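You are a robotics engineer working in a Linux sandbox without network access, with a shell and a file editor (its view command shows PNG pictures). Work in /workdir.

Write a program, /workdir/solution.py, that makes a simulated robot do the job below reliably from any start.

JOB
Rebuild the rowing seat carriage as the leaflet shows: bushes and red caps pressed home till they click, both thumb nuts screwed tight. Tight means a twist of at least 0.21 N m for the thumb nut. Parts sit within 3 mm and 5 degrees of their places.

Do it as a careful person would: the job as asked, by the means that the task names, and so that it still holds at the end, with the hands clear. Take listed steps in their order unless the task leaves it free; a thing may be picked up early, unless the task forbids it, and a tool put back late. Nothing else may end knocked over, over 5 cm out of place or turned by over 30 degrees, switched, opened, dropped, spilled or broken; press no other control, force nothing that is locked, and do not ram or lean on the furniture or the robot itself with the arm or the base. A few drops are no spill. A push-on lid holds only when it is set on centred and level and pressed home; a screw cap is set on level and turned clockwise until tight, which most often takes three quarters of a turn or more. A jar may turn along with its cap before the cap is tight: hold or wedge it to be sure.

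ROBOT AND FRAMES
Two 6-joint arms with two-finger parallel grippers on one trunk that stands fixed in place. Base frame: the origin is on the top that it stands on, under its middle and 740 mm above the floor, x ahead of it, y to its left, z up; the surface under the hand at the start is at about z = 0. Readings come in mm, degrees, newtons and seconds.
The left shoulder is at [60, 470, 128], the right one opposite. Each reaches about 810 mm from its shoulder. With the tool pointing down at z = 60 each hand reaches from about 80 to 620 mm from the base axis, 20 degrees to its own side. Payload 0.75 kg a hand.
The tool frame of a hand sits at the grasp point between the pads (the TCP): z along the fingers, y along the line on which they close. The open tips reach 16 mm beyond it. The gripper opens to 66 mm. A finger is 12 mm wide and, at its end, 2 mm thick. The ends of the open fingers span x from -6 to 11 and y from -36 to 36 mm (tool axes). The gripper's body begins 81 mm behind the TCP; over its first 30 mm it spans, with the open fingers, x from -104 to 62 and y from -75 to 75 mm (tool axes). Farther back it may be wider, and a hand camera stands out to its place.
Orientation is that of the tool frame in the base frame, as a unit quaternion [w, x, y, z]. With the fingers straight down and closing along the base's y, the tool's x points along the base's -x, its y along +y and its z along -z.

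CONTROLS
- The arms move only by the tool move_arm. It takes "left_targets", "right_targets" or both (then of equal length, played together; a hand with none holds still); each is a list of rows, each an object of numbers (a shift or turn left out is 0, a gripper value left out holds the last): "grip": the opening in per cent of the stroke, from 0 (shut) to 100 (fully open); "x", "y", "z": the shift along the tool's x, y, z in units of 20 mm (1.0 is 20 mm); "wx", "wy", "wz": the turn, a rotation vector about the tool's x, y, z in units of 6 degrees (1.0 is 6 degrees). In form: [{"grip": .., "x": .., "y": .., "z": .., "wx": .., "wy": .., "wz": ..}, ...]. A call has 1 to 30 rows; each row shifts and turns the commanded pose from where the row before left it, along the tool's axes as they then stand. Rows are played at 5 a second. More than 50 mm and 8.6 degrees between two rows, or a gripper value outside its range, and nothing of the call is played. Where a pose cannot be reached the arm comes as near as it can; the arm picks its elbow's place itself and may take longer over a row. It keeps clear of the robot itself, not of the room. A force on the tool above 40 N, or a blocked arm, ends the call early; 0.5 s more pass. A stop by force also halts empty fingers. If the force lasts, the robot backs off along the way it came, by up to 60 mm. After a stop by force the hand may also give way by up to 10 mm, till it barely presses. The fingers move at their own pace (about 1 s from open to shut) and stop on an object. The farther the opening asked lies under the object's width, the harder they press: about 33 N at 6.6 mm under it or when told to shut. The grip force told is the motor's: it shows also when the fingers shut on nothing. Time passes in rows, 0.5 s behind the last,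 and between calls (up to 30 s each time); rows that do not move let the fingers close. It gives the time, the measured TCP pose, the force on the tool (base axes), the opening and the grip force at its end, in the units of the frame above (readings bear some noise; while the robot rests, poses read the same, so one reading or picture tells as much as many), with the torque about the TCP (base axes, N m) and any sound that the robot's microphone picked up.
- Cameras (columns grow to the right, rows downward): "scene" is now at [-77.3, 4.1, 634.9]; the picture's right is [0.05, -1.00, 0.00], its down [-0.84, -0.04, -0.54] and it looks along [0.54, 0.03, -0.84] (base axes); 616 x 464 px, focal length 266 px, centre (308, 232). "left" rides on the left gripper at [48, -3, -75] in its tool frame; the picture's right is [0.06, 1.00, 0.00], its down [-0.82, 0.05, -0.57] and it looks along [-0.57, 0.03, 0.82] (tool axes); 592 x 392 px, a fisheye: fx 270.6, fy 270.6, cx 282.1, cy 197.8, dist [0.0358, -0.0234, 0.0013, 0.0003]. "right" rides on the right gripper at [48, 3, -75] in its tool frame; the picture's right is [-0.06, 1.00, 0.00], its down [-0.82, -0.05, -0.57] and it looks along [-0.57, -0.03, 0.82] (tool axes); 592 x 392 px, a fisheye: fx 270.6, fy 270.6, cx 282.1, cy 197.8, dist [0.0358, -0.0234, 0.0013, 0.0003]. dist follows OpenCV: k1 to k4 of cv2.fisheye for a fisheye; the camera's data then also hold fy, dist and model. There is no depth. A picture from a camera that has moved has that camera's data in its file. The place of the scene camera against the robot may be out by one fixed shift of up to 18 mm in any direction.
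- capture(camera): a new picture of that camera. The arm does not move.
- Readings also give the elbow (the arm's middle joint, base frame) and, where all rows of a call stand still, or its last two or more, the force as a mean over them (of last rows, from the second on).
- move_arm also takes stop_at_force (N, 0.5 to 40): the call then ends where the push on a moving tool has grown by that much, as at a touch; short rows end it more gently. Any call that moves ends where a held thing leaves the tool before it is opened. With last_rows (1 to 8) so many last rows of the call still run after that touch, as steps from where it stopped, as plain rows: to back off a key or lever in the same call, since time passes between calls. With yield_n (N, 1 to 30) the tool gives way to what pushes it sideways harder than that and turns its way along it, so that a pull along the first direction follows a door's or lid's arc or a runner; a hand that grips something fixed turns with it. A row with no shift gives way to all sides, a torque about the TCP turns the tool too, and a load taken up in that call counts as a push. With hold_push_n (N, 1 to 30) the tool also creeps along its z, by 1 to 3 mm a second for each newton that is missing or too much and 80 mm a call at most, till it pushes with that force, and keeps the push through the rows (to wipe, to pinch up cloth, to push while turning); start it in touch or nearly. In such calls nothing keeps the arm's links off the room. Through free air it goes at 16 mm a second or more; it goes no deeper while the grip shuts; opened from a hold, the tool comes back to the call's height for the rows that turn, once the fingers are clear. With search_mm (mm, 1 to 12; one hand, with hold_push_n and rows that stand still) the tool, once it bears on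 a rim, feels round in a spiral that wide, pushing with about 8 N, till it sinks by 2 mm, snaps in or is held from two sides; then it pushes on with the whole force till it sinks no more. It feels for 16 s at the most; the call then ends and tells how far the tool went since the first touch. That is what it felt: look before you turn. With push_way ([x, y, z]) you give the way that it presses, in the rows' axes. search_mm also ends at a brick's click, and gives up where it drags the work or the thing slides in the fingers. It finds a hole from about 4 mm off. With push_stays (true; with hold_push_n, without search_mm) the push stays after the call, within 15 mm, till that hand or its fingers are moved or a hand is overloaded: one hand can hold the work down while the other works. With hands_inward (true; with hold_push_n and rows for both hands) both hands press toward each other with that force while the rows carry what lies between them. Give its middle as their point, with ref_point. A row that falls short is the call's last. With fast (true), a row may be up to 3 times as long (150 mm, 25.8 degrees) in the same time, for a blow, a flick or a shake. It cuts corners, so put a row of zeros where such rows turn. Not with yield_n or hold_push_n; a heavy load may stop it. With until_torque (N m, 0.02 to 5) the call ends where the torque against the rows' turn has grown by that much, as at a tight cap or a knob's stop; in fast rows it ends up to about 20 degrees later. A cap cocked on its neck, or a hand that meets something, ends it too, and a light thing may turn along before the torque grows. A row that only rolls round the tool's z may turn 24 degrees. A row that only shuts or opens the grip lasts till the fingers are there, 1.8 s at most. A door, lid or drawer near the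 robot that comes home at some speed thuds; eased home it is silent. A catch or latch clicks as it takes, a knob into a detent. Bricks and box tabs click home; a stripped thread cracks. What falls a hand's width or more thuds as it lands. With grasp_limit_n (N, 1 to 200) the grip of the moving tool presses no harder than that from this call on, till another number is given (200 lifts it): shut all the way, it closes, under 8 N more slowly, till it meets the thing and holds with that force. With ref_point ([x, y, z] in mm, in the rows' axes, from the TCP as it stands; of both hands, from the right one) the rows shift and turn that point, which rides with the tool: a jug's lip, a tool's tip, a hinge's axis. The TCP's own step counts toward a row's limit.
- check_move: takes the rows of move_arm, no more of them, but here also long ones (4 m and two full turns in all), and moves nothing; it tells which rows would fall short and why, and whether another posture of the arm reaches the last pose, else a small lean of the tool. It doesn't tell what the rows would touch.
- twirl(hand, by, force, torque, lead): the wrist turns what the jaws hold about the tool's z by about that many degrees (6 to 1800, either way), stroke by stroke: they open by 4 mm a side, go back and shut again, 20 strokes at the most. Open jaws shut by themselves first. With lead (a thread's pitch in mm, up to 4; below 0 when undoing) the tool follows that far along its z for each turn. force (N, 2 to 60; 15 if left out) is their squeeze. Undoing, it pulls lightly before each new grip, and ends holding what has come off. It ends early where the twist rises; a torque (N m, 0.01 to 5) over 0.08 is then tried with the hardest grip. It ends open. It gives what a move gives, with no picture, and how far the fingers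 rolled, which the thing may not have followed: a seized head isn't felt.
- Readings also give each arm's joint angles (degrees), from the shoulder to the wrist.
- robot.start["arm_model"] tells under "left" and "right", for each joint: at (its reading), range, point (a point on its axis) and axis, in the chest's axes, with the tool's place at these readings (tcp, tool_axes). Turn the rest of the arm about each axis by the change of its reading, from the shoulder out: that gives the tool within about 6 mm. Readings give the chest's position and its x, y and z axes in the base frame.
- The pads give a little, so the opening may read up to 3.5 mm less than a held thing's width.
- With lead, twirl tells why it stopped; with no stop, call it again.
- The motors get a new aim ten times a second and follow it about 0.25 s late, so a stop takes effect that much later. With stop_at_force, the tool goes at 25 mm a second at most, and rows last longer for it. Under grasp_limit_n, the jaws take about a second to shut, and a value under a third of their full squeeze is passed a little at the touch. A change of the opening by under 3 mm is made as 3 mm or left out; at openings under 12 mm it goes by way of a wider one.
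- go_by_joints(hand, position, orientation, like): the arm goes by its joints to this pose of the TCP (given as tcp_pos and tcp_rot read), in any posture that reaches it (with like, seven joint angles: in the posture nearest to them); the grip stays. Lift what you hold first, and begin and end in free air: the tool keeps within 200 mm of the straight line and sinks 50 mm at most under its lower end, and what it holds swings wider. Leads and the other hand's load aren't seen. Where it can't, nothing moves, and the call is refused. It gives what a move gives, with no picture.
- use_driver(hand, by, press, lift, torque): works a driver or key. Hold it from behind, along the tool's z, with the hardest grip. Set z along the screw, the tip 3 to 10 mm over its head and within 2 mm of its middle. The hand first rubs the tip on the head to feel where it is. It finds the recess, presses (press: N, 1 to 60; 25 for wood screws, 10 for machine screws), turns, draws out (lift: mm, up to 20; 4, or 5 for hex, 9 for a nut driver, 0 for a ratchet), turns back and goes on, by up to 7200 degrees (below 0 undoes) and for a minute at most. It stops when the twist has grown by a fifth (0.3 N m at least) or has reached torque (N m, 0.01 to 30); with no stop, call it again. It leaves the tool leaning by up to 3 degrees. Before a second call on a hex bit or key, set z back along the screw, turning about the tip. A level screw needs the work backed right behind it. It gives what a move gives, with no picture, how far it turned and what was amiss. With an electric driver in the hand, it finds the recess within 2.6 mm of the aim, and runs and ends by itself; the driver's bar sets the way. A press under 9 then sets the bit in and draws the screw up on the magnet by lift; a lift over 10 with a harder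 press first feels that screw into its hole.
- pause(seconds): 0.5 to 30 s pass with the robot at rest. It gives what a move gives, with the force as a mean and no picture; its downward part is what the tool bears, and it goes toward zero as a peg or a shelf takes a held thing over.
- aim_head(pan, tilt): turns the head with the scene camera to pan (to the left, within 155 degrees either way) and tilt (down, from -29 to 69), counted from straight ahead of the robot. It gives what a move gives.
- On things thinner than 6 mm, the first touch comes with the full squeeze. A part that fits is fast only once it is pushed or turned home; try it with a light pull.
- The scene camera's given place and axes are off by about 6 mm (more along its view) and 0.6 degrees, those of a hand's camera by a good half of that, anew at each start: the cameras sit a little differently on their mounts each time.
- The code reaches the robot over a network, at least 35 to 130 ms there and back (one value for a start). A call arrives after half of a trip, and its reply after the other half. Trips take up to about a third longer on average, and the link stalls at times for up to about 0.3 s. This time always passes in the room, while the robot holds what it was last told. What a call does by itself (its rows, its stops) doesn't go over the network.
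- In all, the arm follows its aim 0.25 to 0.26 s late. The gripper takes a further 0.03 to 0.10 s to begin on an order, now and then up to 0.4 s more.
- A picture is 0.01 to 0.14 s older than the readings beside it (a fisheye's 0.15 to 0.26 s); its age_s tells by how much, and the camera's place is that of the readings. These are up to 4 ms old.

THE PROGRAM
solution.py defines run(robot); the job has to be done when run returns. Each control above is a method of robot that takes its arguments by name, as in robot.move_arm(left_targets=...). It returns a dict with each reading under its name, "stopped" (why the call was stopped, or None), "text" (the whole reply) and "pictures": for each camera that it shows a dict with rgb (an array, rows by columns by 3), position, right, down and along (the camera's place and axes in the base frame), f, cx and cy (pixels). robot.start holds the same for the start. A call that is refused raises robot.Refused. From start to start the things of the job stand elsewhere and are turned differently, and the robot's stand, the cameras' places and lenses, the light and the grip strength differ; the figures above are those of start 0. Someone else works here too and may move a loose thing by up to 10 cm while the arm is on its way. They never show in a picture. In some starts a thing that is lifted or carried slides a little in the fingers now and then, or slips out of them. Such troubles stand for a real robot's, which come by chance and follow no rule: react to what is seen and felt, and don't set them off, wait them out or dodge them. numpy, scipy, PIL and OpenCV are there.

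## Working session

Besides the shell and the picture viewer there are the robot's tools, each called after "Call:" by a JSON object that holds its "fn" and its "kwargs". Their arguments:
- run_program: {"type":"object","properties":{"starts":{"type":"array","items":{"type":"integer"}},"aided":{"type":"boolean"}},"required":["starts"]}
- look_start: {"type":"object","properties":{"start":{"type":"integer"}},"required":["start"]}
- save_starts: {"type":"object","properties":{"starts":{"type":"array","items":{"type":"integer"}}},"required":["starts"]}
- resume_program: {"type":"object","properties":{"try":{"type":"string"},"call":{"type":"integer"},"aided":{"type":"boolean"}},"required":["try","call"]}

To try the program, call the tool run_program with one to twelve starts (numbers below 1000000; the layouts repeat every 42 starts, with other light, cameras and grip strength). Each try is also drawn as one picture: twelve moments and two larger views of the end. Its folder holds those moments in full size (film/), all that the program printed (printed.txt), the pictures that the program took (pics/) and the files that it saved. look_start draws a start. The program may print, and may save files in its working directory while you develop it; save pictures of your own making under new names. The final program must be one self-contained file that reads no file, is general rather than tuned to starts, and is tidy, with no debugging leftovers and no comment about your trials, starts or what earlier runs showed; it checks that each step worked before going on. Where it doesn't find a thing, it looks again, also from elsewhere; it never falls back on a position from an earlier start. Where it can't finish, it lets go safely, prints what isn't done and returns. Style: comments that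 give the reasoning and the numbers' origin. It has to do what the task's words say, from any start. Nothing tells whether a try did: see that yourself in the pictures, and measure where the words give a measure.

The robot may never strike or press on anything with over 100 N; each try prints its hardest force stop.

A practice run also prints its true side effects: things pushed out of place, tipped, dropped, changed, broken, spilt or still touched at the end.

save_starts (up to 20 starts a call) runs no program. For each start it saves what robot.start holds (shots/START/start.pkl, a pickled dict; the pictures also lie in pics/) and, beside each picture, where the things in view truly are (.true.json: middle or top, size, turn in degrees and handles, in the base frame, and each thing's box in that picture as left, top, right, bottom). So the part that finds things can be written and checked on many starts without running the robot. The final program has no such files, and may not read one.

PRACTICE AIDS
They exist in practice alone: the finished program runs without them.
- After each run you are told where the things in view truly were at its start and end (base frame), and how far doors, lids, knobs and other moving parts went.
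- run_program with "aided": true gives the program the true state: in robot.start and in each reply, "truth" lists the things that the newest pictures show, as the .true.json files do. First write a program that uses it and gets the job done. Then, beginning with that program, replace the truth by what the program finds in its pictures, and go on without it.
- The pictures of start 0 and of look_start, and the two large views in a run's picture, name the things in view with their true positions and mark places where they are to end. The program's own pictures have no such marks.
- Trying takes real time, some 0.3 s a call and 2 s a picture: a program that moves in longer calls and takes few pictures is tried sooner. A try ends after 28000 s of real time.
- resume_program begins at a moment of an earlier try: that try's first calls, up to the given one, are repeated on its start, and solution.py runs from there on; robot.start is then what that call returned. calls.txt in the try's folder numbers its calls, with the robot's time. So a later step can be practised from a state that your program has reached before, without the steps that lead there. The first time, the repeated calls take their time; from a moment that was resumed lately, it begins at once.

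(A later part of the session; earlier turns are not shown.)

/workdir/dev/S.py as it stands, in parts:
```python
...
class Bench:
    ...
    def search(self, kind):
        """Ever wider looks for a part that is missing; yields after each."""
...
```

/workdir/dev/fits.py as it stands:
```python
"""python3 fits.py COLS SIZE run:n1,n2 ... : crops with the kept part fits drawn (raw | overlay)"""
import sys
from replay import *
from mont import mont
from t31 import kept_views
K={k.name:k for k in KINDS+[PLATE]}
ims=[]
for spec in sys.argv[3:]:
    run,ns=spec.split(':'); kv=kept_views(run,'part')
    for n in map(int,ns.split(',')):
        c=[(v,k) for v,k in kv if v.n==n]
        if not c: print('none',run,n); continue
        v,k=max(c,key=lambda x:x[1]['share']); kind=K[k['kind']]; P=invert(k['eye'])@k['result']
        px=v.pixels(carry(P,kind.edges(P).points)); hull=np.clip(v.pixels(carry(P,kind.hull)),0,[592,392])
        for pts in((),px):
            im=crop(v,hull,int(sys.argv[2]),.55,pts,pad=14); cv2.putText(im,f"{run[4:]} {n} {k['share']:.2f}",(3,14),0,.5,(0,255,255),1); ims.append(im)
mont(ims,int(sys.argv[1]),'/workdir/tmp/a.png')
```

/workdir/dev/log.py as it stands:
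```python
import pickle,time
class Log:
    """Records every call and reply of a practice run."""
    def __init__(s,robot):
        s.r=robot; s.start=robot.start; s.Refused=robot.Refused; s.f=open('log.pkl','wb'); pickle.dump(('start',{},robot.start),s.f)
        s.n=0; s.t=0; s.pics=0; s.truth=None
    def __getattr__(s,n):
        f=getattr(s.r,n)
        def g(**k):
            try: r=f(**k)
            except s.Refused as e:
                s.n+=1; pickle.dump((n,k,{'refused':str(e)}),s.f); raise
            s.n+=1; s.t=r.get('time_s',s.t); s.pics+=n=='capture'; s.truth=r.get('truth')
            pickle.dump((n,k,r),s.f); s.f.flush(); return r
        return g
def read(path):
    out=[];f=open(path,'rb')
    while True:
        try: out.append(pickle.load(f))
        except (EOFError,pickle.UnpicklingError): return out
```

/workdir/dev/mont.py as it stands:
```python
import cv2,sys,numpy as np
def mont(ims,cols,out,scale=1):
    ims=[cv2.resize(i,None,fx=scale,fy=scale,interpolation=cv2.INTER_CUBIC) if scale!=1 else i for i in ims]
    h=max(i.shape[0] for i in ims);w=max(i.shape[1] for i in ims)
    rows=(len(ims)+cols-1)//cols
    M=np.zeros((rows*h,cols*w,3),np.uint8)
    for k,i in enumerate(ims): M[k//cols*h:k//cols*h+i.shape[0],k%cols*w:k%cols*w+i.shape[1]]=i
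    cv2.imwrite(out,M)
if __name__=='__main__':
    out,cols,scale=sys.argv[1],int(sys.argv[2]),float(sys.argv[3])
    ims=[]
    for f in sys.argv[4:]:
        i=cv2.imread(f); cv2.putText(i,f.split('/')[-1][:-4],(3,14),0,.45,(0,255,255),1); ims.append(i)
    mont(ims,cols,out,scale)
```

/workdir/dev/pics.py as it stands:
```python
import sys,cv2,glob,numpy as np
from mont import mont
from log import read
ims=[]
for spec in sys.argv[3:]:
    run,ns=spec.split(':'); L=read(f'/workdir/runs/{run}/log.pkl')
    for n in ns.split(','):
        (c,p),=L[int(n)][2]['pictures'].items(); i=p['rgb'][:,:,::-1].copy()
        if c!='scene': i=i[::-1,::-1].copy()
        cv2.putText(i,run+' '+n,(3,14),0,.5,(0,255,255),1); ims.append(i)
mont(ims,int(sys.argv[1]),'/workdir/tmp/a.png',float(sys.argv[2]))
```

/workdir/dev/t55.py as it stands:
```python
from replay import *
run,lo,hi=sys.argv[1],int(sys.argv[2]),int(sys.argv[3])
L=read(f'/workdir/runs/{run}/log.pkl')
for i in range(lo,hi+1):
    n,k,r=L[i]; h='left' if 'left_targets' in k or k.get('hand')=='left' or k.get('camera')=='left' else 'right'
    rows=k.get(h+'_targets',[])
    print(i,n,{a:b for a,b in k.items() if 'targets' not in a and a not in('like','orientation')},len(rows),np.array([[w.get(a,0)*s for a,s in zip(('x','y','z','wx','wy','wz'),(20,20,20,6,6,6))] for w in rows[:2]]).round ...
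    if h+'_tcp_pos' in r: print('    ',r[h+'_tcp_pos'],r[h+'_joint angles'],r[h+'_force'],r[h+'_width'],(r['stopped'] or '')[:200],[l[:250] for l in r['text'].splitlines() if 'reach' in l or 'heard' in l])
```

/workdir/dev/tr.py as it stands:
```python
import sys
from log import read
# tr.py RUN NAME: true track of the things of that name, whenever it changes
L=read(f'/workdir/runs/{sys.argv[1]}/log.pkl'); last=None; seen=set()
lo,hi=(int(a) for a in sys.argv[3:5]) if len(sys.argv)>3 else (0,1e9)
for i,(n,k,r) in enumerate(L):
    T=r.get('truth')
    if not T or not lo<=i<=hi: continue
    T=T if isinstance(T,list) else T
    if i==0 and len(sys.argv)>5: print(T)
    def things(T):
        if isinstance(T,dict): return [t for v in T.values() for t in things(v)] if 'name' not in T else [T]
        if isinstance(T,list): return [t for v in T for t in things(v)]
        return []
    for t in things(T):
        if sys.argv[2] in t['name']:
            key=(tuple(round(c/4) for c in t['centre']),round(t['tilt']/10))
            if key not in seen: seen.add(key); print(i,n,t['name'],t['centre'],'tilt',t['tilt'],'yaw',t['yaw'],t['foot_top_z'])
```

```bash
cd /workdir; awk -F'[][ ]' '$2>=246 && $2<=295' runs/023_start22/notes.txt | grep -v "   frame\|loose\|sees" | cut -c1-150 | head -40; cd dev; python3 pics.py 3 0.75 023_start22:214,228,246; python3 t55.py 023_start22 247 249
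```

```text
[246 p75 t432]    other end 0.78 0.21 0
[246 p75 t432]    near 0.78 [ 1.1  0.7  2.1 -0.3 -0.9  6.2]
[247 p75 t434]    settle [-0.6  2.5  3. ] [0.9 0.4 0. ]
[248 p75 t435]    settle [0.5 0.4 3.5] [ 0.2  0.  -0.1]
[249 p75 t438]    reach [-1.3 -0.1 -5.3] [1.3 0.7 0.1] [-1.3, -2.6, 6.9] 
[249 p75 t438] TROUBLE the fingers met something above the bronze bush
[253 p76 t446] candidate bronze bush 65.39 left [203.  634.2  11.1] [0.  0.9 0.4] 0.47 90.00 -40
[255 p77 t451] candidate bronze bush 78.40 left [371.  364.8  11.1] [0.9 0.  0.4] 0.27 0.00 -40
[257 p78 t457] candidate bronze bush 78.39 left [417.8 368.   11.1] [ 0.8 -0.5  0.4] 0.28 -30.00 -40
[259 p79 t460] candidate bronze bush 78.50 left [451.2 462.2  11.1] [0.7 0.7 0.4] 0.27 45.00 -40
[261 p80 t466] candidate bronze bush 78.28 left [456.  362.5  11.1] [-0.2  0.9  0.4] 0.22 285.00 -40
[266 p83 t477] candidate bronze bush 11.24 right [418.5 -84.   11.1] [-0.8  0.5  0.4] 0.94 150.00 -12
[268 p84 t485] candidate bronze bush 6.06 right [416.  -83.2  11.1] [-0.7  0.7  0.4] 0.92 135.00 -12
[270 p85 t487]    other end 0.75 0.14 0
[270 p85 t487]    near 0.75 [ 0.8 -0.2  0.7 -0.  -1.   6.1]
[271 p85 t489]    settle [-0.4  2.2  2.7] [ 0.6  0.3 -0. ]
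[272 p85 t490]    settle [0.5 0.1 3.3] [ 0.1 -0.1  0. ]
[273 p85 t492]    reach [-1.2 -1.2 -7.2] [1.3 0.8 0.1] [3.0, 2.6, 2.6] stopp
[273 p85 t492] TROUBLE the fingers met something above the bronze bush
[277 p86 t500] candidate bronze bush 36.24 right [418.5 -84.   11.1] [-0.8  0.5  0.4] 0.94 150.00 -12
[279 p87 t506] candidate bronze bush 28.06 right [416.  -83.2  11.1] [-0.8  0.5  0.4] 0.92 150.00 -12
[281 p88 t508]    other end 0.67 0.22 0
[281 p88 t508]    near 0.67 [-0.3 -1.6  1.4 -1.7 -0.5 -7.2]
[282 p88 t510]    settle [-0.   1.4 -0.2] [0.6 0.2 0.1]
[283 p88 t512]    reach [-1.9 -1.2 -5.6] [1.3 0.8 0. ] [0.7, 2.3, 6.6] 
[283 p88 t512] TROUBLE the fingers met something above the bronze bush
[287 p89 t520] candidate bronze bush 40.03 left [290.5 634.5  11.1] [0.2 0.9 0.4] 0.47 75.00 -40
[289 p90 t526] candidate bronze bush 32.68 left [203.  633.5  11.1] [0.  0.9 0.4] 0.46 90.00 -24
[291 p91 t529] candidate bronze bush 54.98 left [290.5 634.5  11.1] [0.2 0.9 0.4] 0.47 75.00 -40
[292 p91 t531] TROUBLE stopped in row 5 (left hand): the force on the tool passed its limit at 52 N (the readings are from after the stop); the comman
[295 p92 t536] candidate bronze bush 43.50 right [ 382.5 -284.    11.1] [ 0.9 -0.2  0.4] 0.45 -15.00 -12
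247 move_arm {} 4 [[3.2, 3.1, -1.1, 1.1, 0.5, -3.3], [0.1, 0.4, 5.4, 0.4, 0.4, -2.7]]
     [408.2, -69.3, 48.0] [54.3, 40.5, 0.0, 64.2, -14.5, 76.3, -82.7] [3.3, 4.8, -0.3] 40.0  []
248 move_arm {} 3 [[-2.4, -0.9, -0.0, 0.2, -0.7, 0.2], [-0.6, -0.4, -0.0, 0.1, -0.2, 0.0]]
     [407.2, -67.4, 47.6] [54.3, 40.4, 0.0, 64.3, -13.9, 75.9, -82.8] [2.1, 3.6, 0.0] 40.0  []
249 move_arm {'stop_at_force': 8.0} 7 [[-2.1, 2.0, 16.1, -1.4, 0.6, -0.0], [-0.1, -0.1, 4.2, -0.2, 0.3, -0.1]]
     [413.0, -69.9, 31.0] [54.0, 42.2, 0.0, 64.4, -15.3, 74.5, -82.1] [-1.3, -2.6, 6.9] 39.7  []
```

View /workdir/tmp/a.png

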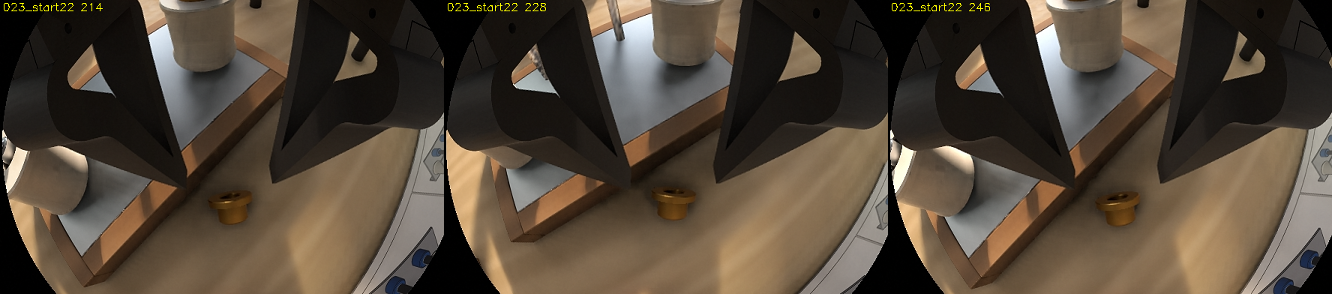

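```bash
cd /workdir; awk -F'[][ ]' '$2>=947' runs/023_start21/notes.txt | grep -v "   frame\|loose\|sees" | cut -c1-150 | head -24; cd dev; python3 t55.py 023_start21 957 958;python3 t55.py 023_start21 986 988;  python3 tr.py 023_start21 "push cap" 940 1000| tail -4; cd ..; echo; awk -F'[][ ]' '$2>=112 && $2<=200' runs/023_start26/notes.txt | grep -v "   frame\|loose\|sees" | cut -c1-150 | head -60; cd dev;  python3 tr.py 023_start26 "seat roller" 100 1600| tail -32
```

```text
[947 p264 t1709] DROP push cap [129.  -67.6  54.9]
[947 p264 t1709] TROUBLE the held thing left the tool
[952 p266 t1719] candidate push cap 12.48 right [46.5 27.2  8. ] [0. 0. 1.] 0.75 31.57 -24
[954 p267 t1722] candidate push cap 3.80 right [47.2 27.2  8. ] [0. 0. 1.] 0.99 31.48 -24
[956 p268 t1725]    other end 1.00 0.63 0
[956 p268 t1725]    near 1.00 [ 0.2 -0.3 -0.8 -0.   0.  -0. ]
[957 p268 t1727]    settle [0.2 0.5 1.6] [ 0.3 -0.9  0.1]
[958 p268 t1729] TROUBLE the arm is in its own way
[963 p269 t1738] candidate push cap 38.25 right [46.5 27.2  8. ] [0. 0. 1.] 0.76 211.57 36
[966 p270 t1747] candidate push cap 35.09 right [44. 24.  8.] [0. 0. 1.] 0.98 211.87 36
[968 p271 t1749]    other end 0.81 0.60 0
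[968 p271 t1749]    near 0.81 [-1.4  0.1 -0.9 -0.  -0.  -0. ]
[969 p271 t1751]    settle [-0.4  1.3  2.8] [ 0.2 -0.6  0. ]
[970 p271 t1753] TROUBLE the arm is in its own way
[976 p272 t1764] candidate push cap 66.00 left [46.5 27.2  8. ] [0. 0. 1.] 0.76 28.24 -24
[978 p273 t1769] candidate push cap 56.40 left [47.2 29.5  8. ] [0. 0. 1.] 0.99 28.33 -24
[980 p274 t1772]    other end 1.00 0.61 0
[980 p274 t1772]    near 1.00 [ 0.  -0.  -0.3 -0.   0.   0. ]
[981 p274 t1774]    settle [-1.9  0.7  0. ] [ 0.2 -1.2 -0.1]
[982 p274 t1775]    settle [ 0.4 -2.8  2.8] [-0.6 -1.3  0.4]
[983 p274 t1776]    settle [0.2 0.2 2.6] [ 0.  -1.3 -0.1]
[984 p274 t1778]    reach [-0.8 -0.8  0.4] [-0.1 -1.4  0.1] [0.8, 1.6, 3.1] 
[985 p274 t1779]    grip 17.20 27.30 [-0.9, 0.3, 2.1]
[986 p274 t1780] TROUBLE the arm is in its own way
957 move_arm {} 6 [[-0.3, -1.1, 8.6, -0.4, 0.7, 0.0], [-0.4, -0.1, 8.0, -0.2, 0.4, 0.0]]
     [62.1, 43.9, 40.5] [80.8, 47.6, 0.0, 55.6, 23.6, 91.4, 49.5] [0.8, 5.6, 0.4] 30.0  []
958 move_arm {'stop_at_force': 8.0} 6 [[-5.1, -4.7, 18.7, 1.6, 2.0, 0.9], [-0.5, -0.2, 4.5, 0.1, 0.7, 0.2]]
     [57.2, 40.6, 23.0] [81.2, 49.0, 0.0, 56.7, 24.0, 90.2, 49.3] [1.0, 3.0, -1.2] 30.0  ["right hand out of reach, approached as far as the arm can: row 4 (row 4: the arm would meet the robot's body; short by 5.0 mm and 1.0 degrees)"]
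986 move_arm {} 4 [[7.7, -1.6, -15.9, 1.2, 0.5, 0.5], [4.1, -0.2, -9.6, 0.6, 0.2, 0.2]]
     [58.0, 31.6, 10.8] [80.3, 22.9, 0.0, 105.7, 30.7, 47.7, 87.0] [0.8, -1.9, -1.3] 17.2  ["left hand out of reach, approached as far as the arm can: row 1 (row 1: the arm would meet the robot's body; short by 11.0 mm and 1.0 degrees)"]
987 move_arm {} 4 [[6.5, -0.8, -15.1, 1.0, 0.2, 0.3], [6.8, -3.4, -13.4, 1.1, 0.3, 0.4]]
     [58.0, 31.9, 10.8] [80.4, 22.9, 0.0, 105.7, 30.7, 47.8, 87.0] [0.5, -1.7, -1.2] 17.2  ["left hand out of reach, approached as far as the arm can: row 1 (row 1: the arm would meet the robot's body; short by 17.0 mm and 1.0 degrees)"]
988 move_arm {} 4 [[6.5, -0.8, -15.1, 1.0, 0.2, 0.3], [6.8, -3.3, -13.4, 1.1, 0.3, 0.4]]
     [58.0, 32.0, 10.8] [80.4, 22.9, 0.0, 105.7, 30.7, 47.8, 87.0] [0.8, -2.5, -1.1] 17.2  ["left hand out of reach, approached as far as the arm can: row 1 (row 1: the arm would meet the robot's body; short by 16.0 mm and 1.0 degrees)"]
940 move_arm push cap [280.0, -43.0, 103.0] tilt 0 yaw 9.0 [95.0, 111.0]
944 move_arm push cap [262.0, -37.0, 128.0] tilt 90 yaw 50.0 [119.0, 138.0]
946 move_arm push cap [55.0, 30.0, 8.0] tilt 0 yaw 37.0 [0.0, 16.0]
985 move_arm push cap [55.0, 29.0, 8.0] tilt 0 yaw 36.0 [0.0, 16.0]

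[112 p28 t198] DROP seat roller [175.8  41.9  48.1]
[112 p28 t198] TROUBLE the held thing left the tool
[117 p30 t210] candidate seat roller 1.08 right [186.2  85.8  24.9] [0. 0. 1.] 0.63 182.19 0
[119 p31 t214] candidate seat roller -7.03 right [183.2  87.2  24.9] [0. 0. 1.] 0.53 197.52 0
[121 p32 t216]    other end 0.81 0.49 0
[121 p32 t216]    near 0.81 [-0.1 -0.9 -0.4 -0.   0.   0. ]
[122 p32 t218]    settle [0.3 1.6 2.3] [ 0.2  0.4 -0.2]
[123 p32 t219]    settle [-1.1  1.   1.8] [0.1 0.7 0.2]
[124 p32 t222]    reach [-0.   0.1 -1.8] [ 1.2  0.2 -0.1] [-1.5, -6.6, 0.4] 
[125 p32 t223]    grip 46.50 32.70 [-1.1, -1.1, 3.1]
[127 p33 t224]    load seat roller 0.80 [ 2.  -0.3 45.1] [ -0.5   0.8 -57.3] 46.50
[129 p34 t227]    load seat roller 0.82 [ 2.2 -0.6 44.8] [ -0.5   1.1 -57.3] 46.50
[130 p34 t229]    settle [-0.8  0.3  3.4] [-0.1 -0.9  0.2]
[131 p34 t230]    settle [0.4 0.6 3.4] [-0.3 -1.1 -0.1]
[132 p34 t233]    reach [ -1.    0.5 -55.5] [-0.4 -0.9 -0.4] [-0.9, -4.1, -1.8] stopp
[133 p34 t235]    reach [ -2.9   0.2 -49.2] [-0.7 -0.7 -0.3] [-3.3, -5.1, -3.3] stopp
[134 p34 t238]    reach [ -3.1  -1.2 -49.7] [-1.2 -0.7 -0.4] [-3.1, -4.0, -4.8] stopp
[137 p35 t240]    check 0.26 [-2.1  0.5 19.5  0.1 -0.1 -0. ]
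[141 p36 t248]    check 0.26 [ 0.7 -0.2 -2.8  0.1 -0.1  0. ]
[142 p37 t248]    check 0.29 [-0.4 -0.8 10.6  0.  -0.  -0. ]
[142 p37 t248] TROUBLE the seat roller is not on its pin
[144 p38 t253] candidate seat roller -9.22 left [272.8 -12.   52.8] [0. 1. 0.] 0.88 270.00 48
[147 p39 t261] candidate seat roller 3.18 left [380.  276.   24.9] [0. 0. 1.] 0.69 -76.21 0
[149 p40 t264] candidate seat roller -4.76 left [377.5 277.5  24.9] [0. 0. 1.] 0.74 -91.21 0
[151 p41 t267]    other end 0.83 0.53 0
[151 p41 t267]    near 0.83 [ 0.8 -2.  -3.3  0.  -0.1  0. ]
[152 p41 t268]    settle [-0.9  1.7  0.2] [ 0.2 -0.4 -0.1]
[153 p41 t270]    settle [ 1.6 -0.4  1.8] [-0.3 -0.8  0.7]
[154 p41 t272]    reach [ 0.2  0.1 -1.5] [-0.7 -1.3  0.3] [-0.2, -0.1, 0.7] 
[155 p41 t273]    grip 46.80 32.00 [-0.2, 0.2, 5.0]
[157 p42 t275]    load seat roller 0.75 [ 2.4  0.7 43.6] [  0.2  -1.2 -57.3] 46.50
[157 p42 t275] hand over 0.15 (array([180.,  40.,   0.]), 270)
[159 p43 t279]    load seat roller 0.73 [ 2.5  0.6 43.5] [  0.2  -1.1 -57.3] 46.50
[160 p43 t281]    reach [ 2.6 -0.3 -7.7] [-1.6 -0.8  0.2] [0.4, 0.9, -0.2] stopp
[162 p43 t284] candidate seat roller 0.01 right [177.8  39.6  24.9] [0. 0. 1.] 1.00 76.98 0
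[166 p44 t294] candidate seat roller -8.00 right [181.5  44.8  24.9] [0. 0. 1.] 0.74 76.71 0
[168 p45 t296]    other end 0.85 0.59 0
[168 p45 t296]    near 0.85 [ 0.5 -0.7 -0.5  0.1  0.1 -0. ]
[169 p45 t297]    settle [1.3 2.9 1.4] [ 0.3  0.1 -0.1]
[170 p45 t298]    settle [-0.1  0.7  4.6] [-0.   0.4  0.1]
[171 p45 t300]    settle [0.1 0.9 3.9] [-0.   0.3  0.2]
[172 p45 t301]    settle [-0.2 -1.8 -2. ] [-1.1  0.5 -0.1]
[173 p45 t304]    reach [-0.5  1.1  1.9] [ 1.5  0.1 -0.1] [0.1, -1.7, -0.2] 
[174 p45 t305]    grip 46.80 32.90 [-0.6, 0.0, 4.4]
[176 p46 t307]    load seat roller 0.76 [ 0.7  0.1 40.1] [  1.6  -0.3 -57.3] 46.80
[178 p47 t311]    load seat roller 0.76 [ 0.9  0.1 40. ] [  1.6  -0.4 -57.3] 46.80
[179 p47 t313]    settle [19.8 -9.5 -6.9] [-0.5  0.2 -2.1]
[180 p47 t315]    settle [ 20.6 -11.2  -5.1] [-0.5  0.9 -2.5]
[181 p47 t316]    settle [ 21.5 -13.4  -4. ] [-0.9  0.4 -2. ]
[182 p47 t318]    settle [ 20.3 -12.9  -3.5] [-0.3  0.9 -2.5]
[183 p47 t320]    settle [12.3 -5.4  3.3] [ 0.5  0.4 -1.1]
[184 p47 t321]    settle [11.8 -5.7  3.3] [ 0.6  0.2 -1. ]
[184 p47 t321] TROUBLE the arm does not get where it should
[187 p48 t326]    load seat roller 0.23 [10.3 -0.2 35.7] [-12.1  -0.1 -56. ] 45.90
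[189 p49 t329]    load seat roller 0.17 [-1.4 -0.  40.6] [ -1.7  -0.  -57.3] 45.90
[191 p50 t334]    load seat roller 0.33 [22.4 -1.6 22.2] [-31.5   2.4 -47.8] 45.90
[192 p51 t334]    load seat roller 0.27 [18.2  1.3 28.1] [-29.2  -1.9 -49.3] 45.90
[194 p52 t338]    load seat roller 0.27 [18.2  0.9 26.8] [-29.4  -1.3 -49.1] 45.90
[195 p52 t340]    settle [-0.1  1.5  1.1] [ 0.1 -0.1 -0.2]
[196 p52 t342]    settle [ 2.6 -0.9  1.1] [-0.5 -0.5  0.5]
174 move_arm seat roller [182.0, 43.0, 25.0] tilt 0 yaw -36.0 [0.0, 50.0]
177 move_arm seat roller [317.0, -3.0, 149.0] tilt 1 yaw -125.0 [124.0, 174.0]
177 move_arm seat roller [362.0, -11.0, 115.0] tilt 30 yaw -173.0 [80.0, 150.0]
179 move_arm seat roller [314.0, 1.0, 141.0] tilt 1 yaw -124.0 [116.0, 167.0]
180 move_arm seat roller [312.0, 2.0, 138.0] tilt 2 yaw -124.0 [113.0, 164.0]
180 move_arm seat roller [362.0, -12.0, 114.0] tilt 30 yaw 171.0 [81.0, 148.0]
181 move_arm seat roller [312.0, 4.0, 137.0] tilt 2 yaw -124.0 [111.0, 163.0]
183 move_arm seat roller [319.0, -3.0, 131.0] tilt 28 yaw -129.0 [94.0, 168.0]
184 move_arm seat roller [319.0, -2.0, 131.0] tilt 28 yaw -130.0 [94.0, 168.0]
185 move_arm seat roller [329.0, -11.0, 151.0] tilt 30 yaw -130.0 [114.0, 189.0]
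186 move_arm seat roller [317.0, -84.0, 159.0] tilt 30 yaw -60.0 [121.0, 197.0]
186 move_arm seat roller [330.0, -10.0, 61.0] tilt 0 yaw -178.0 [36.0, 86.0]
188 move_arm seat roller [290.0, -87.0, 158.0] tilt 20 yaw -107.0 [123.0, 192.0]
190 move_arm seat roller [332.0, -148.0, 160.0] tilt 5 yaw -18.0 [133.0, 188.0]
193 move_arm seat roller [334.0, -12.0, 147.0] tilt 31 yaw 51.0 [109.0, 185.0]
195 move_arm seat roller [336.0, -11.0, 135.0] tilt 31 yaw 51.0 [97.0, 173.0]
196 move_arm seat roller [334.0, -9.0, 135.0] tilt 31 yaw 50.0 [97.0, 173.0]
200 move_arm seat roller [347.0, 0.0, 120.0] tilt 33 yaw 50.0 [81.0, 158.0]
203 move_arm seat roller [350.0, 2.0, 120.0] tilt 34 yaw 51.0 [81.0, 158.0]
204 move_arm seat roller [350.0, 3.0, 120.0] tilt 33 yaw 51.0 [81.0, 158.0]
206 move_arm seat roller [385.0, -2.0, 62.0] tilt 35 yaw 49.0 [22.0, 101.0]
207 move_arm seat roller [387.0, -10.0, 62.0] tilt 34 yaw 48.0 [23.0, 101.0]
207 move_arm seat roller [329.0, -11.0, 61.0] tilt 0 yaw 150.0 [36.0, 86.0]
208 move_arm seat roller [420.0, -32.0, 24.0] tilt 90 yaw 93.0 [-3.0, 52.0]
209 move_arm seat roller [422.0, -89.0, 24.0] tilt 90 yaw -88.0 [-8.0, 56.0]
613 move_arm seat roller [331.0, -11.0, 61.0] tilt 0 yaw 154.0 [36.0, 86.0]
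615 move_arm seat roller [331.0, -10.0, 61.0] tilt 0 yaw 174.0 [36.0, 86.0]
686 move_arm seat roller [421.0, -85.0, 49.0] tilt 89 yaw -88.0 [17.0, 81.0]
688 move_arm seat roller [95.0, 106.0, 25.0] tilt 89 yaw -146.0 [-7.0, 57.0]
689 move_arm seat roller [89.0, 113.0, 23.0] tilt 90 yaw -140.0 [-8.0, 55.0]
917 move_arm seat roller [329.0, -11.0, 62.0] tilt 1 yaw -152.0 [36.0, 87.0]
1507 move_arm seat roller [328.0, -10.0, 62.0] tilt 2 yaw -149.0 [36.0, 88.0]
```

```bash
cd /workdir/dev; python3 tr.py 023_start26 "seat roller" 100 150; python3 t55.py 023_start26 132 136;  python3 fits.py 6 220 023_start26:121,127,129,137,168,176; cd ..; grep -h "reach" runs/02[03]*/notes.txt | wc -l; python3 - <<'E'
import re,glob
# final reach miss before the check, for slide-on parts
for f in sorted(glob.glob('/workdir/runs/02[03]*/notes.txt')):
    step=None;last=None;out=[]
    for l in open(f):
        m=re.search(r'STEP (\d+) (.*)',l)
        if m: step=m.group(2)
        m=re.search(r'\[(\d+).*   reach \[(.*?)\]',l)
        if m: last=(m.group(1),float(m.group(2).split()[2]))
        if 'search' in l: out.append((step,'search',l.split()[0]))
        if 'check' in l and last and step in('spacer ring','seat roller','guide roller','spacer sleeve','side plate'):
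            if last[1]<-6: out.append((step,*last))
            last=None
    print(f[14:25],out)
E
```

```text
100 move_arm seat roller [381.0, 277.0, 25.0] tilt 0 yaw -38.0 [0.0, 50.0]
100 move_arm seat roller [355.0, 87.0, 25.0] tilt 0 yaw 137.0 [0.0, 50.0]
109 move_arm seat roller [356.0, 90.0, 51.0] tilt 1 yaw 136.0 [26.0, 77.0]
111 move_arm seat roller [183.0, 82.0, 25.0] tilt 0 yaw 173.0 [0.0, 50.0]
112 move_arm seat roller [185.0, 85.0, 25.0] tilt 0 yaw 174.0 [0.0, 50.0]
125 move_arm seat roller [184.0, 87.0, 25.0] tilt 0 yaw 173.0 [0.0, 50.0]
126 move_arm seat roller [183.0, 85.0, 42.0] tilt 0 yaw 173.0 [17.0, 67.0]
128 move_arm seat roller [334.0, -10.0, 146.0] tilt 1 yaw -172.0 [121.0, 171.0]
130 move_arm seat roller [332.0, -8.0, 131.0] tilt 1 yaw -173.0 [106.0, 157.0]
132 move_arm seat roller [332.0, -9.0, 115.0] tilt 6 yaw -174.0 [87.0, 143.0]
133 move_arm seat roller [333.0, -9.0, 109.0] tilt 10 yaw -175.0 [79.0, 139.0]
134 move_arm seat roller [334.0, -8.0, 110.0] tilt 11 yaw -176.0 [79.0, 140.0]
132 move_arm {'stop_at_force': 14} 17 [[1.3, -1.6, 18.2, -0.7, -1.3, -0.1], [0.2, -0.3, 4.6, -0.2, -0.4, -0.0]]
     [330.7, -6.5, 131.4] [60.7, 40.4, 0.0, 47.1, -2.7, 93.3, -152.6] [-0.9, -4.1, -1.8] 46.2 stopped in row 7 (right hand): the force on the tool changed by as much as was asked; the commanded pose now lies on the row's line, as far along as the tool got []
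133 move_arm {'stop_at_force': 14} 14 [[3.5, -1.7, -2.5, 0.6, 1.2, 0.0], [-0.1, -0.8, 4.5, -0.0, -0.4, -0.0]]
     [332.4, -6.4, 125.2] [60.6, 40.2, 0.0, 48.7, -2.8, 91.5, -152.6] [-3.3, -5.1, -3.3] 46.2 stopped in row 7 (right hand): the force on the tool changed by as much as was asked; the commanded pose now lies on the row's line, as far along as the tool got []
134 move_arm {'stop_at_force': 14} 12 [[5.2, -2.0, -10.1, 1.2, 2.4, 0.0], [-0.1, -0.4, 4.8, -0.1, -0.4, -0.0]]
     [333.1, -5.7, 125.6] [60.5, 40.1, 0.0, 48.8, -2.6, 91.2, -152.8] [-3.1, -4.0, -4.8] 46.2 stopped in row 5 (right hand): the force on the tool changed by as much as was asked; the commanded pose now lies on the row's line, as far along as the tool got []
135 move_arm {} 1 [[0, 0, 0, 0, 0, 0]]
     [333.6, -5.2, 125.8] [60.5, 40.1, 0.0, 48.7, -2.7, 91.0, -152.8] [0.3, -0.4, -0.5] 60.0  []
136 move_arm {} 3 [[5.1, -0.8, -37.5, 2.6, 5.1, 0.2], [0.1, 0.1, -3.2, 0.2, 0.3, 0.4]]
     [335.8, -1.0, 159.1] [60.5, 36.6, 0.0, 48.8, -2.7, 89.4, -152.5] [3.5, 5.3, 0.3] 60.0  []
1223
020_start10 [('bronze bush', 'search', '[143')]
020_start11 [('spacer ring', '36', -56.1), ('spacer ring', 'search', '[74'), ('seat roller', 'search', '[248')]
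020_start12 [('spacer ring', 'search', '[52')]
020_start13 []
020_start14 []
020_start15 [('bronze bush', 'search', '[166'), ('bronze bush', 'search', '[210')]
020_start16 []
020_start17 []
020_start18 [('spacer ring', 'search', '[99'), ('seat roller', 'search', '[161')]
020_start19 []
023_start20 [('spacer ring', 'search', '[54'), ('seat roller', 'search', '[175')]
023_start21 [('spacer ring', 'search', '[33')]
023_start22 []
023_start23 [('seat roller', 'search', '[187')]
023_start24 [('spacer ring', '50', -50.8), ('spacer ring', '94', -10.5), ('spacer ring', '104', -8.6), ('spacer ring', '113', -7.5), ('spacer ring', '124', -7.6), ('spacer ring', '133', -7.7), ('spacer ring', '144', -10.6)]
023_start25 [('side plate', 'search', '[833')]
023_start26 [('spacer ring', 'search', '[94'), ('seat roller', '134', -49.7), ('seat roller', 'search', '[200'), ('seat roller', 'search', '[203'), ('seat roller', 'search', '[206')]
023_start27 [('seat roller', 'search', '[169'), ('bronze bush', 'search', '[210'), ('bronze bush', 'search', '[213'), ('bronze bush', 'search', '[216'), ('bronze bush', 'search', '[238'), ('bronze bush', 'search', '[241'), ('bronze bush', 'search', '[244'), ('bronze bush', 'search', '[264'), ('bronze bush', 'search', '[267'), ('bronze bush', 'search', '[270'), ('bronze bush', 'search', '[289'), ('bronze bush', 'search', '[292'), ('bronze bush', 'search', '[295'), ('bronze bush', 'search', '[312'), ('bronze bush', 'search', '[315'), ('bronze bush', 'search', '[318'), ('bronze bush', 'search', '[338'), ('bronze bush', 'search', '[341'), ('bronze bush', 'search', '[344'), ('bronze bush', 'search', '[362'), ('bronze bush', 'search', '[365'), ('bronze bush', 'search', '[368'), ('bronze bush', 'search', '[386'), ('bronze bush', 'search', '[389'), ('bronze bush',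 'search', '[392'), ('bronze bush', 'search', '[413'), ('bronze bush', 'search', '[416'), ('bronze bush', 'search', '[419')]
023_start28 [('spacer ring', 'search', '[90'), ('bronze bush', 'search', '[316')]
023_start29 []
023_start30 []
023_start31 [('spacer ring', 'search', '[74')]
```

View /workdir/tmp/a.png

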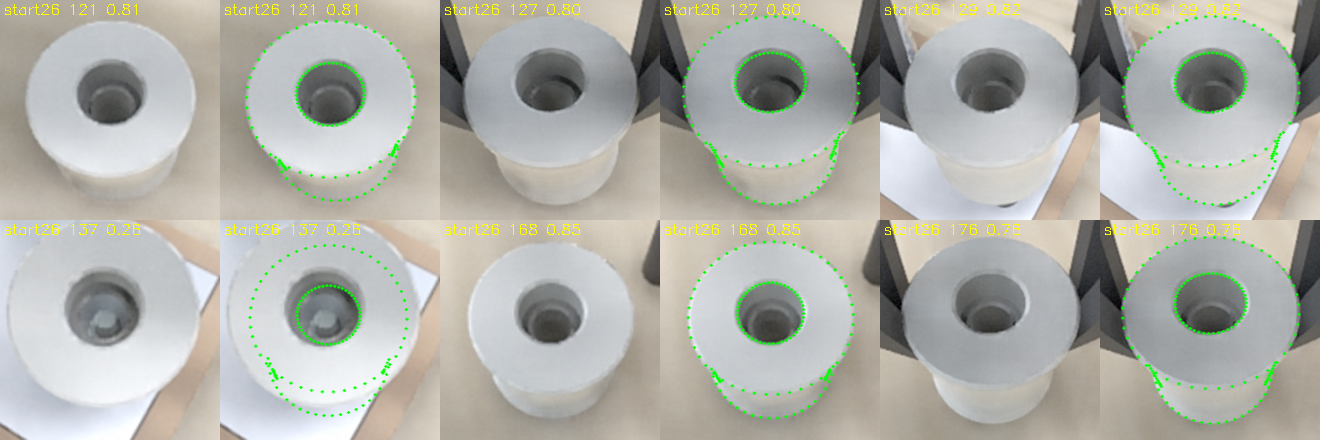

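```bash
cd /workdir/dev; python3 tr.py 023_start27 "seat roller" 140 180 | tail -8; cd ..; grep -n "TROUBLE\|DROP\|STEP" runs/023_start31/notes.txt | cut -c1-130 | head -14; awk -F'[][ ]' '$2>=28 && $2<=140' runs/023_start31/notes.txt | grep "candidate\|near\|grip\|check" | cut -c1-130 | head -50; cd dev; python3 tr.py 023_start31 "spacer ring" 1 400 | tail -12
```

```text
147 move_arm seat roller [196.0, 46.0, 25.0] tilt 0 yaw -30.0 [0.0, 50.0]
161 move_arm seat roller [196.0, 45.0, 51.0] tilt 1 yaw -30.0 [25.0, 76.0]
163 move_arm seat roller [333.0, -152.0, 148.0] tilt 0 yaw 31.0 [122.0, 173.0]
165 move_arm seat roller [331.0, -151.0, 134.0] tilt 1 yaw 30.0 [108.0, 159.0]
167 move_arm seat roller [331.0, -152.0, 116.0] tilt 1 yaw 31.0 [90.0, 142.0]
168 move_arm seat roller [330.0, -152.0, 116.0] tilt 3 yaw 31.0 [90.0, 143.0]
168 move_arm seat roller [330.0, -11.0, 61.0] tilt 0 yaw -68.0 [36.0, 86.0]
169 move_arm seat roller [330.0, -150.0, 61.0] tilt 1 yaw 31.0 [35.0, 87.0]
10:[18 p7 t39] STEP 0 spacer ring
20:[29 p10 t56] DROP spacer ring [297.   50.3  76.2]
21:[29 p10 t56] TROUBLE the held thing left the tool
55:[78 p24 t147] STEP 1 spacer ring
154:[219 p84 t462] TROUBLE stopped in row 6 (left hand): the force on the tool passed its limit at 46 N (the readings are from aft
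185:[254 p100 t541] TROUBLE stopped in row 10 (left hand): the force on the tool passed its limit at 40 N (the readings are from a
228:[301 p122 t648] TROUBLE stopped in row 6 (left hand): the force on the tool passed its limit at 44 N (the readings are from af
247:[322 p130 t691] TROUBLE the fingers met something above the spacer ring
292:[373 p153 t802] TROUBLE stopped in row 7 (left hand): the force on the tool passed its limit at 47 N (the readings are from af
315:[401 p164 t870] TROUBLE the fingers met something above the spacer ring
324:[416 p167 t896] TROUBLE the fingers met something above the spacer ring
333:[427 p171 t920] TROUBLE stopped in row 6 (left hand): the force on the tool passed its limit at 42 N (the readings are from af
345:[440 p176 t943] TROUBLE the fingers met something above the spacer ring
394:[500 p201 t1075] TROUBLE the arm is in its own way
[33 p11 t66]    check 0.41 [ 0.5  0.2 -0.  -0.  -0.  -0. ]
[35 p12 t67]    check 0.35 [ 2.1  1.3  7.5 -0.   0.  -0. ]
[37 p13 t69]    check 0.34 [ 0.1 -0.5  7.6  0.   0.   0. ]
[41 p15 t80] candidate spacer ring 3.00 left [436.8 199.2   4. ] [0. 0. 1.] 0.97 -35.70 0
[44 p16 t89] candidate spacer ring -5.00 left [435.2 199.2   4. ] [0. 0. 1.] 0.99 -35.81 0
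[46 p17 t91]    near 0.94 [ 1.3  0.3 -1.7  0.   0.  -0. ]
[49 p17 t95]    grip 20.90 32.40 [-2.8, 2.2, 5.5]
[56 p19 t105] candidate spacer ring 0.00 right [200.6  60.5   4. ] [0. 0. 1.] 1.00 75.17 0
[60 p20 t115] candidate spacer ring -8.00 right [200.   61.5   4. ] [0. 0. 1.] 1.00 75.26 0
[62 p21 t117]    near 0.70 [ 1.6  0.1  0.4  0.   0.  -0. ]
[66 p21 t122]    grip 20.90 33.00 [-2.1, -3.0, 1.8]
[78 p24 t147]    check 0.74 [-0.6 -1.2 -2.2  0.  -0.   0. ]
[78 p24 t147] candidate spacer ring 22.69 left [364.8  44.   11. ] [-0.3  1.   0. ] 0.82 285.00 24
[82 p25 t157] candidate spacer ring 22.65 right [360.8  40.   11. ] [1.  0.3 0. ] 0.58 15.00 48
[85 p26 t167]    near 0.24 [ 1.6 -0.5  0.   0.3 -1.4 -2.9]
[85 p26 t167] candidate spacer ring 55.46 right [360.8  40.   11. ] [1.  0.3 0. ] 0.58 15.00 48
[87 p27 t170] candidate spacer ring 33.41 left [361.5  43.2  11. ] [0.5 0.9 0. ] 0.93 240.00 48
[90 p28 t180]    near 0.59 [ 0.3 -0.9  1.   0.4 -0.2  3.4]
[90 p28 t180] candidate spacer ring 66.08 left [361.6  42.5  12.1] [0.4 0.9 0. ] 0.93 243.43 48
[92 p29 t182] candidate spacer ring 55.99 left [358.2  36.    4. ] [0. 0. 1.] 0.60 -85.51 24
[94 p30 t185]    near 0.26 [ 1.  -1.7 -1.4  0.  -0.   0. ]
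[94 p30 t185] candidate spacer ring 79.66 left [464. 484.  11.] [0.3 1.  0. ] 0.25 255.00 -40
[96 p31 t189] candidate spacer ring 79.62 left [428. 420.  11.] [1. 0. 0.] 0.21 0.00 -40
[101 p34 t198] candidate spacer ring 19.24 left [363.2  40.8  11. ] [0.5 0.9 0. ] 0.97 240.00 48
[103 p35 t206] candidate spacer ring 5.26 left [358.2  36.8   4. ] [0. 0. 1.] 0.61 -85.46 24
[105 p36 t209]    near 0.20 [ 0.5 -2.4 -1.6  0.  -0.  -0. ]
[105 p36 t209] candidate spacer ring 38.19 left [358.2  36.8   4. ] [0. 0. 1.] 0.61 -85.46 24
[107 p37 t212] candidate spacer ring 47.15 right [359.2  41.5  11. ] [1. 0. 0.] 0.52 0.00 48
[110 p38 t222]    near 0.31 [-1.1 -0.4  0.1 -0.1  0.3  2.5]
[110 p38 t222] candidate spacer ring 79.70 left [461.8 480.   11. ] [-0.3  1.   0. ] 0.25 285.00 -40
[113 p39 t232] candidate spacer ring 71.68 left [424.  424.8  11. ] [0.9 0.5 0. ] 0.24 210.00 -40
[115 p40 t236]    near 0.54 [-0.8 -3.6  0.2 -2.1  2.8 21.1]
[115 p40 t236] candidate spacer ring 79.67 left [361.5 469.8  11. ] [0. 1. 0.] 0.22 270.00 -40
[117 p41 t239] candidate spacer ring 71.02 left [439.2 387.2  11. ] [-1.   0.3  0. ] 0.20 345.00 -40
[124 p44 t259] candidate spacer ring 76.04 right [364.   49.5  11. ] [-0.7  0.7  0. ] 0.62 315.00 -40
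[126 p45 t262] candidate spacer ring 53.61 left [353.8  48.8  11. ] [0.5 0.9 0. ] 0.47 60.00 -40
[129 p46 t271]    near 0.42 [  8.1   0.6   1.  -18.7  11.   -7.2]
28 move_arm spacer ring [361.0, 41.0, 11.0] tilt 90 yaw 146.0 [-3.0, 26.0]
49 move_arm spacer ring [434.0, 197.0, 4.0] tilt 0 yaw -13.0 [0.0, 8.0]
50 move_arm spacer ring [433.0, 198.0, 29.0] tilt 1 yaw -13.0 [24.0, 33.0]
52 move_arm spacer ring [197.0, 56.0, 32.0] tilt 1 yaw -37.0 [28.0, 36.0]
54 move_arm spacer ring [199.0, 59.0, 4.0] tilt 2 yaw -37.0 [0.0, 9.0]
66 move_arm spacer ring [197.0, 60.0, 4.0] tilt 0 yaw -38.0 [0.0, 8.0]
67 move_arm spacer ring [198.0, 58.0, 27.0] tilt 0 yaw -38.0 [23.0, 31.0]
69 move_arm spacer ring [330.0, -8.0, 126.0] tilt 0 yaw 157.0 [122.0, 130.0]
71 move_arm spacer ring [332.0, -11.0, 110.0] tilt 1 yaw 157.0 [106.0, 114.0]
72 move_arm spacer ring [332.0, -11.0, 95.0] tilt 0 yaw 157.0 [91.0, 99.0]
74 move_arm spacer ring [331.0, -10.0, 32.0] tilt 0 yaw 157.0 [28.0, 36.0]
76 move_arm spacer ring [330.0, -10.0, 32.0] tilt 0 yaw 157.0 [28.0, 36.0]
```

```bash
cd /workdir; awk -F'[][ ]' '$2>=175 && $2<=250' runs/023_start27/notes.txt | grep -v "loose\|sees" | cut -c1-230 | head -64; cd dev; python3 tr.py 023_start27 "bronze bush" 175 250 | tail -22;  python3 fits.py 6 220 023_start27:195,203,205
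```

```text
[176 p47 t322] candidate bronze bush -7.84 right [ 484.  -166.5    8. ] [0. 0. 1.] 0.99 80.60 0
[178 p48 t325]    near 0.67 [-0.1 -0.7  1.2  0.1 -0.  -0. ]
[179 p48 t326]    settle [ 3.  -0.3  4. ] [-0.1 -0.8 -0.3]
[180 p48 t328]    settle [1.1 2.4 1.4] [ 0.4 -0.1  0.3]
[181 p48 t329]    settle [ 0.2  0.5 -0.2] [-0.1  0.2  0.1]
[182 p48 t331]    reach [-1.2 -1.1 -0.9] [-0.2  0.2 -0.2] [0.1, -1.1, 1.4] 
[183 p48 t332]    grip 26.60 33.30 [-3.5, -2.5, -0.5]
[185 p49 t334]    load bronze bush 0.75 [ 1.7  0.1 22.5] [  1.2   0.2 -57.3] 26.60
[187 p49 t338] DROP bronze bush [ 460.3 -131.2   54.1]
[187 p49 t338] TROUBLE the held thing left the tool
[192 p51 t348] candidate bronze bush 0.17 right [ 489.5 -119.2    8. ] [0. 0. 1.] 0.85 69.24 0
[194 p52 t350] candidate bronze bush -6.37 right [486.5 -76.8   8. ] [0. 0. 1.] 0.96 -107.32 0
[196 p53 t357]    other end 0.82 0.29 0
[196 p53 t357]    near 0.82 [ 0.8 -0.7  1.7 -0.1  0.   0. ]
[197 p53 t359]    settle [ 1.2 -1.7  1. ] [-0.6 -0.5 -0.4]
[198 p53 t360]    settle [-0.7  0.9  0.5] [ 0.2 -0.1  0.2]
[199 p53 t362]    reach [3.6 1.3 7.7] [ 1.2 -1.8  0.2] [-4.4, -4.9, 1.5] 
[200 p53 t364]    grip 24.80 32.90 [-3.9, -3.6, 0.8]
[202 p54 t365]    load bronze bush 0.87 [ 5.3  0.  16.5] [ -2.7  -0.2 -57.2] 24.80
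[204 p55 t368]    load bronze bush 0.87 [ 5.4  0.1 16.4] [ -2.8  -0.2 -57.2] 24.80
[204 p55 t368]    frame right 1.00 67 [-0.4  0.1 -0.   0.1  0.   0. ]
[205 p55 t369]    settle [1.  0.1 0.2] [-0.  -0.1 -0.1]
[206 p55 t371]    settle [0.5 0.3 0. ] [-0.   0.1 -0.1]
[207 p55 t374]    reach [-1.8  1.3 -8.2] [ 0.8 -0.   0.3] [-0.4, -3.0, 7.7] 
[208 p55 t375]    reach [-1.2  0.5 -5.3] [ 0.8 -0.3  0.1] [-0.2, -2.8, 10.0] 
[209 p55 t376]    reach [-1.3  0.4 -5.4] [ 0.9 -0.6  0.1] [-2.2, -6.0, 13.7] 
[210 p55 t393]    search None the right tool went since the first touch: [-1.4, -0.3, 0.1] [13.3 69.4 87.2]
[211 p55 t395]    reach [-0.   0.8 -5.1] [ 0.6 -0.3 -0.3] [2.4, 2.4, 12.2] 
[212 p55 t396]    reach [-0.2  0.8 -5.1] [ 0.5 -0.7 -0.1] [1.9, 0.2, 15.9] 
[213 p55 t413]    search None the right tool went since the first touch: [2.1, 2.5, 0.6] [15.3 71.3 87.8]
[214 p55 t415]    reach [-1.9 -1.2 -5.2] [-0.5 -1.3 -0.4] [-0.1, 2.4, 12.5] 
[215 p55 t416]    reach [-1.8 -1.3 -5.1] [-0.8 -1.5 -0. ] [-5.1, -3.4, 16.9] 
[216 p55 t433]    search None the right tool went since the first touch: [-1.9, 0.7, 0.3] [13.9 71.7 87.2]
[217 p55 t435]    reach [-0.4 -1.  -5.2] [ 0.3 -0.3 -0.1] [8.9, 11.7, 6.2] 
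[218 p55 t437]    reach [-0.4 -1.  -5.1] [ 0.  -0.3 -0.4] [6.4, 3.6, 12.4] 
[218 p55 t437] TROUBLE the bronze bush does not go over its pin
[224 p56 t448]    load bronze bush 0.55 [ 5.1 -0.2 14. ] [ -3.8   0.2 -57.2] 24.10
[224 p56 t448]    frame right 1.00 56 [ 0.2  0.1 -0.1  0.  -0.  -0.1]
[226 p57 t452]    load bronze bush 0.55 [ 5.5 -0.4 13.5] [ -3.6  -0.  -57.2] 24.10
[226 p57 t452]    frame right 1.00 80 [ 0.3 -0.5  0.1 -0.   0.1 -0. ]
[228 p58 t457]    load bronze bush 0.54 [ 6.   0.3 11.9] [ -3.7   0.3 -57.2] 24.10
[228 p58 t457]    frame right 1.00 65 [ 0.1  0.  -0.5  0.  -0.   0.1]
[229 p59 t457]    load bronze bush 0.52 [ 6.1  0.3 11.7] [ -4.4   0.3 -57.1] 24.10
[231 p60 t463]    load bronze bush 0.58 [ 5.5 -0.2 13.4] [ -4.1   0.  -57.2] 24.10
[231 p60 t463]    frame right 1.00 68 [-0.  0. -0.  0.  0. -0.]
[232 p60 t465]    settle [ 1.9 -1.9  0.5] [-0.2 -0.6  0.1]
[233 p60 t466]    settle [0.5 2.2 0.8] [ 0.6 -0.1 -0.2]
[234 p60 t468]    settle [-1.  -0.6  0.8] [-0.2  0.3 -0.1]
[235 p60 t469]    settle [1.2 0.  0.5] [-0.1 -0.2 -0.1]
[236 p60 t472]    reach [-0.2  0.1 -8.5] [ 0.6 -0.2 -0.1] [0.6, -0.4, 1.9] stopp
[237 p60 t473]    reach [-0.5  0.1 -8.4] [ 0.6 -0.3 -0.1] [0.1, 0.3, 9.6] 
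[238 p60 t490]    search None the right tool went since the first touch: [-1.2, -1.9, -0.2] [12.9 68.3 90.4]
[239 p60 t492]    reach [ 0.4  1.3 -8.6] [-0.6  0.2 -0.2] [1.7, 3.2, 4.7] stopp
[240 p60 t493]    reach [ 0.1  1.  -8.5] [-0.8  0.3  0.1] [-1.2, -1.4, 8.5] 
[241 p60 t510]    search None the right tool went since the first touch: [-0.4, -1.4, 0.0] [12.9 67.9 90.5]
[242 p60 t512]    reach [ 0.1  1.2 -8.6] [-1.6  0.3  0.2] [1.8, 2.1, 3.8] stopp
[243 p60 t514]    reach [ 0.   1.5 -8.4] [-1.7  0.1  0.2] [-0.6, -0.3, 11.1] 
[244 p60 t530]    search None the right tool went since the first touch: [1.6, -0.4, 0.2] [14.6 68.3 90.7]
[245 p60 t532]    reach [-1.8  1.6 -8.2] [-1.1 -0.8  0.2] [-7.7, -7.5, 20.5] 
[246 p60 t534]    reach [-1.9  1.5 -8.1] [-1.  -0.9  0.4] [-6.4, -6.4, 26.0] 
[246 p60 t534] TROUBLE the bronze bush does not go over its pin
201 move_arm bronze bush [484.0, -76.0, 28.0] tilt 1 yaw -78.0 [20.0, 37.0]
203 move_arm bronze bush [330.0, -11.0, 129.0] tilt 2 yaw -63.0 [120.0, 137.0]
205 move_arm bronze bush [330.0, -11.0, 115.0] tilt 2 yaw -63.0 [106.0, 123.0]
206 move_arm bronze bush [331.0, -11.0, 115.0] tilt 2 yaw -63.0 [106.0, 124.0]
207 move_arm bronze bush [332.0, -12.0, 98.0] tilt 5 yaw -63.0 [89.0, 108.0]
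208 move_arm bronze bush [331.0, -11.0, 96.0] tilt 8 yaw -62.0 [86.0, 106.0]
210 move_arm bronze bush [330.0, -11.0, 96.0] tilt 7 yaw -63.0 [86.0, 106.0]
213 move_arm bronze bush [332.0, -9.0, 97.0] tilt 9 yaw -62.0 [86.0, 107.0]
216 move_arm bronze bush [330.0, -9.0, 96.0] tilt 8 yaw -66.0 [86.0, 107.0]
219 move_arm bronze bush [325.0, -12.0, 110.0] tilt 8 yaw -63.0 [100.0, 121.0]
220 move_arm bronze bush [318.0, -13.0, 126.0] tilt 9 yaw -62.0 [115.0, 137.0]
221 move_arm bronze bush [318.0, -13.0, 151.0] tilt 9 yaw -62.0 [140.0, 162.0]
223 move_arm bronze bush [316.0, -86.0, 170.0] tilt 8 yaw 86.0 [160.0, 181.0]
225 move_arm bronze bush [290.0, -89.0, 169.0] tilt 9 yaw 41.0 [159.0, 179.0]
227 move_arm bronze bush [333.0, -146.0, 156.0] tilt 22 yaw 132.0 [141.0, 171.0]
230 move_arm bronze bush [331.0, -10.0, 127.0] tilt 7 yaw -123.0 [117.0, 137.0]
232 move_arm bronze bush [329.0, -8.0, 114.0] tilt 8 yaw -123.0 [104.0, 125.0]
233 move_arm bronze bush [330.0, -12.0, 114.0] tilt 7 yaw -123.0 [104.0, 124.0]
234 move_arm bronze bush [331.0, -10.0, 114.0] tilt 8 yaw -123.0 [103.0, 124.0]
247 move_arm bronze bush [336.0, -15.0, 110.0] tilt 11 yaw -124.0 [98.0, 121.0]
248 move_arm bronze bush [339.0, -16.0, 117.0] tilt 10 yaw -124.0 [106.0, 128.0]
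249 move_arm bronze bush [339.0, -17.0, 131.0] tilt 10 yaw -124.0 [120.0, 142.0]
none 023_start27 195
none 023_start27 203
none 023_start27 205Traceback (most recent call last):
  File "/workdir/dev/fits.py", line 17, in <module>
    mont(ims,int(sys.argv[1]),'/workdir/tmp/a.png')
    ~~~~^^^^^^^^^^^^^^^^^^^^^^^^^^^^^^^^^^^^^^^^^^^
  File "/workdir/dev/mont.py", line 4, in mont
    h=max(i.shape[0] for i in ims);w=max(i.shape[1] for i in ims)
ValueError: max() iterable argument is empty
```

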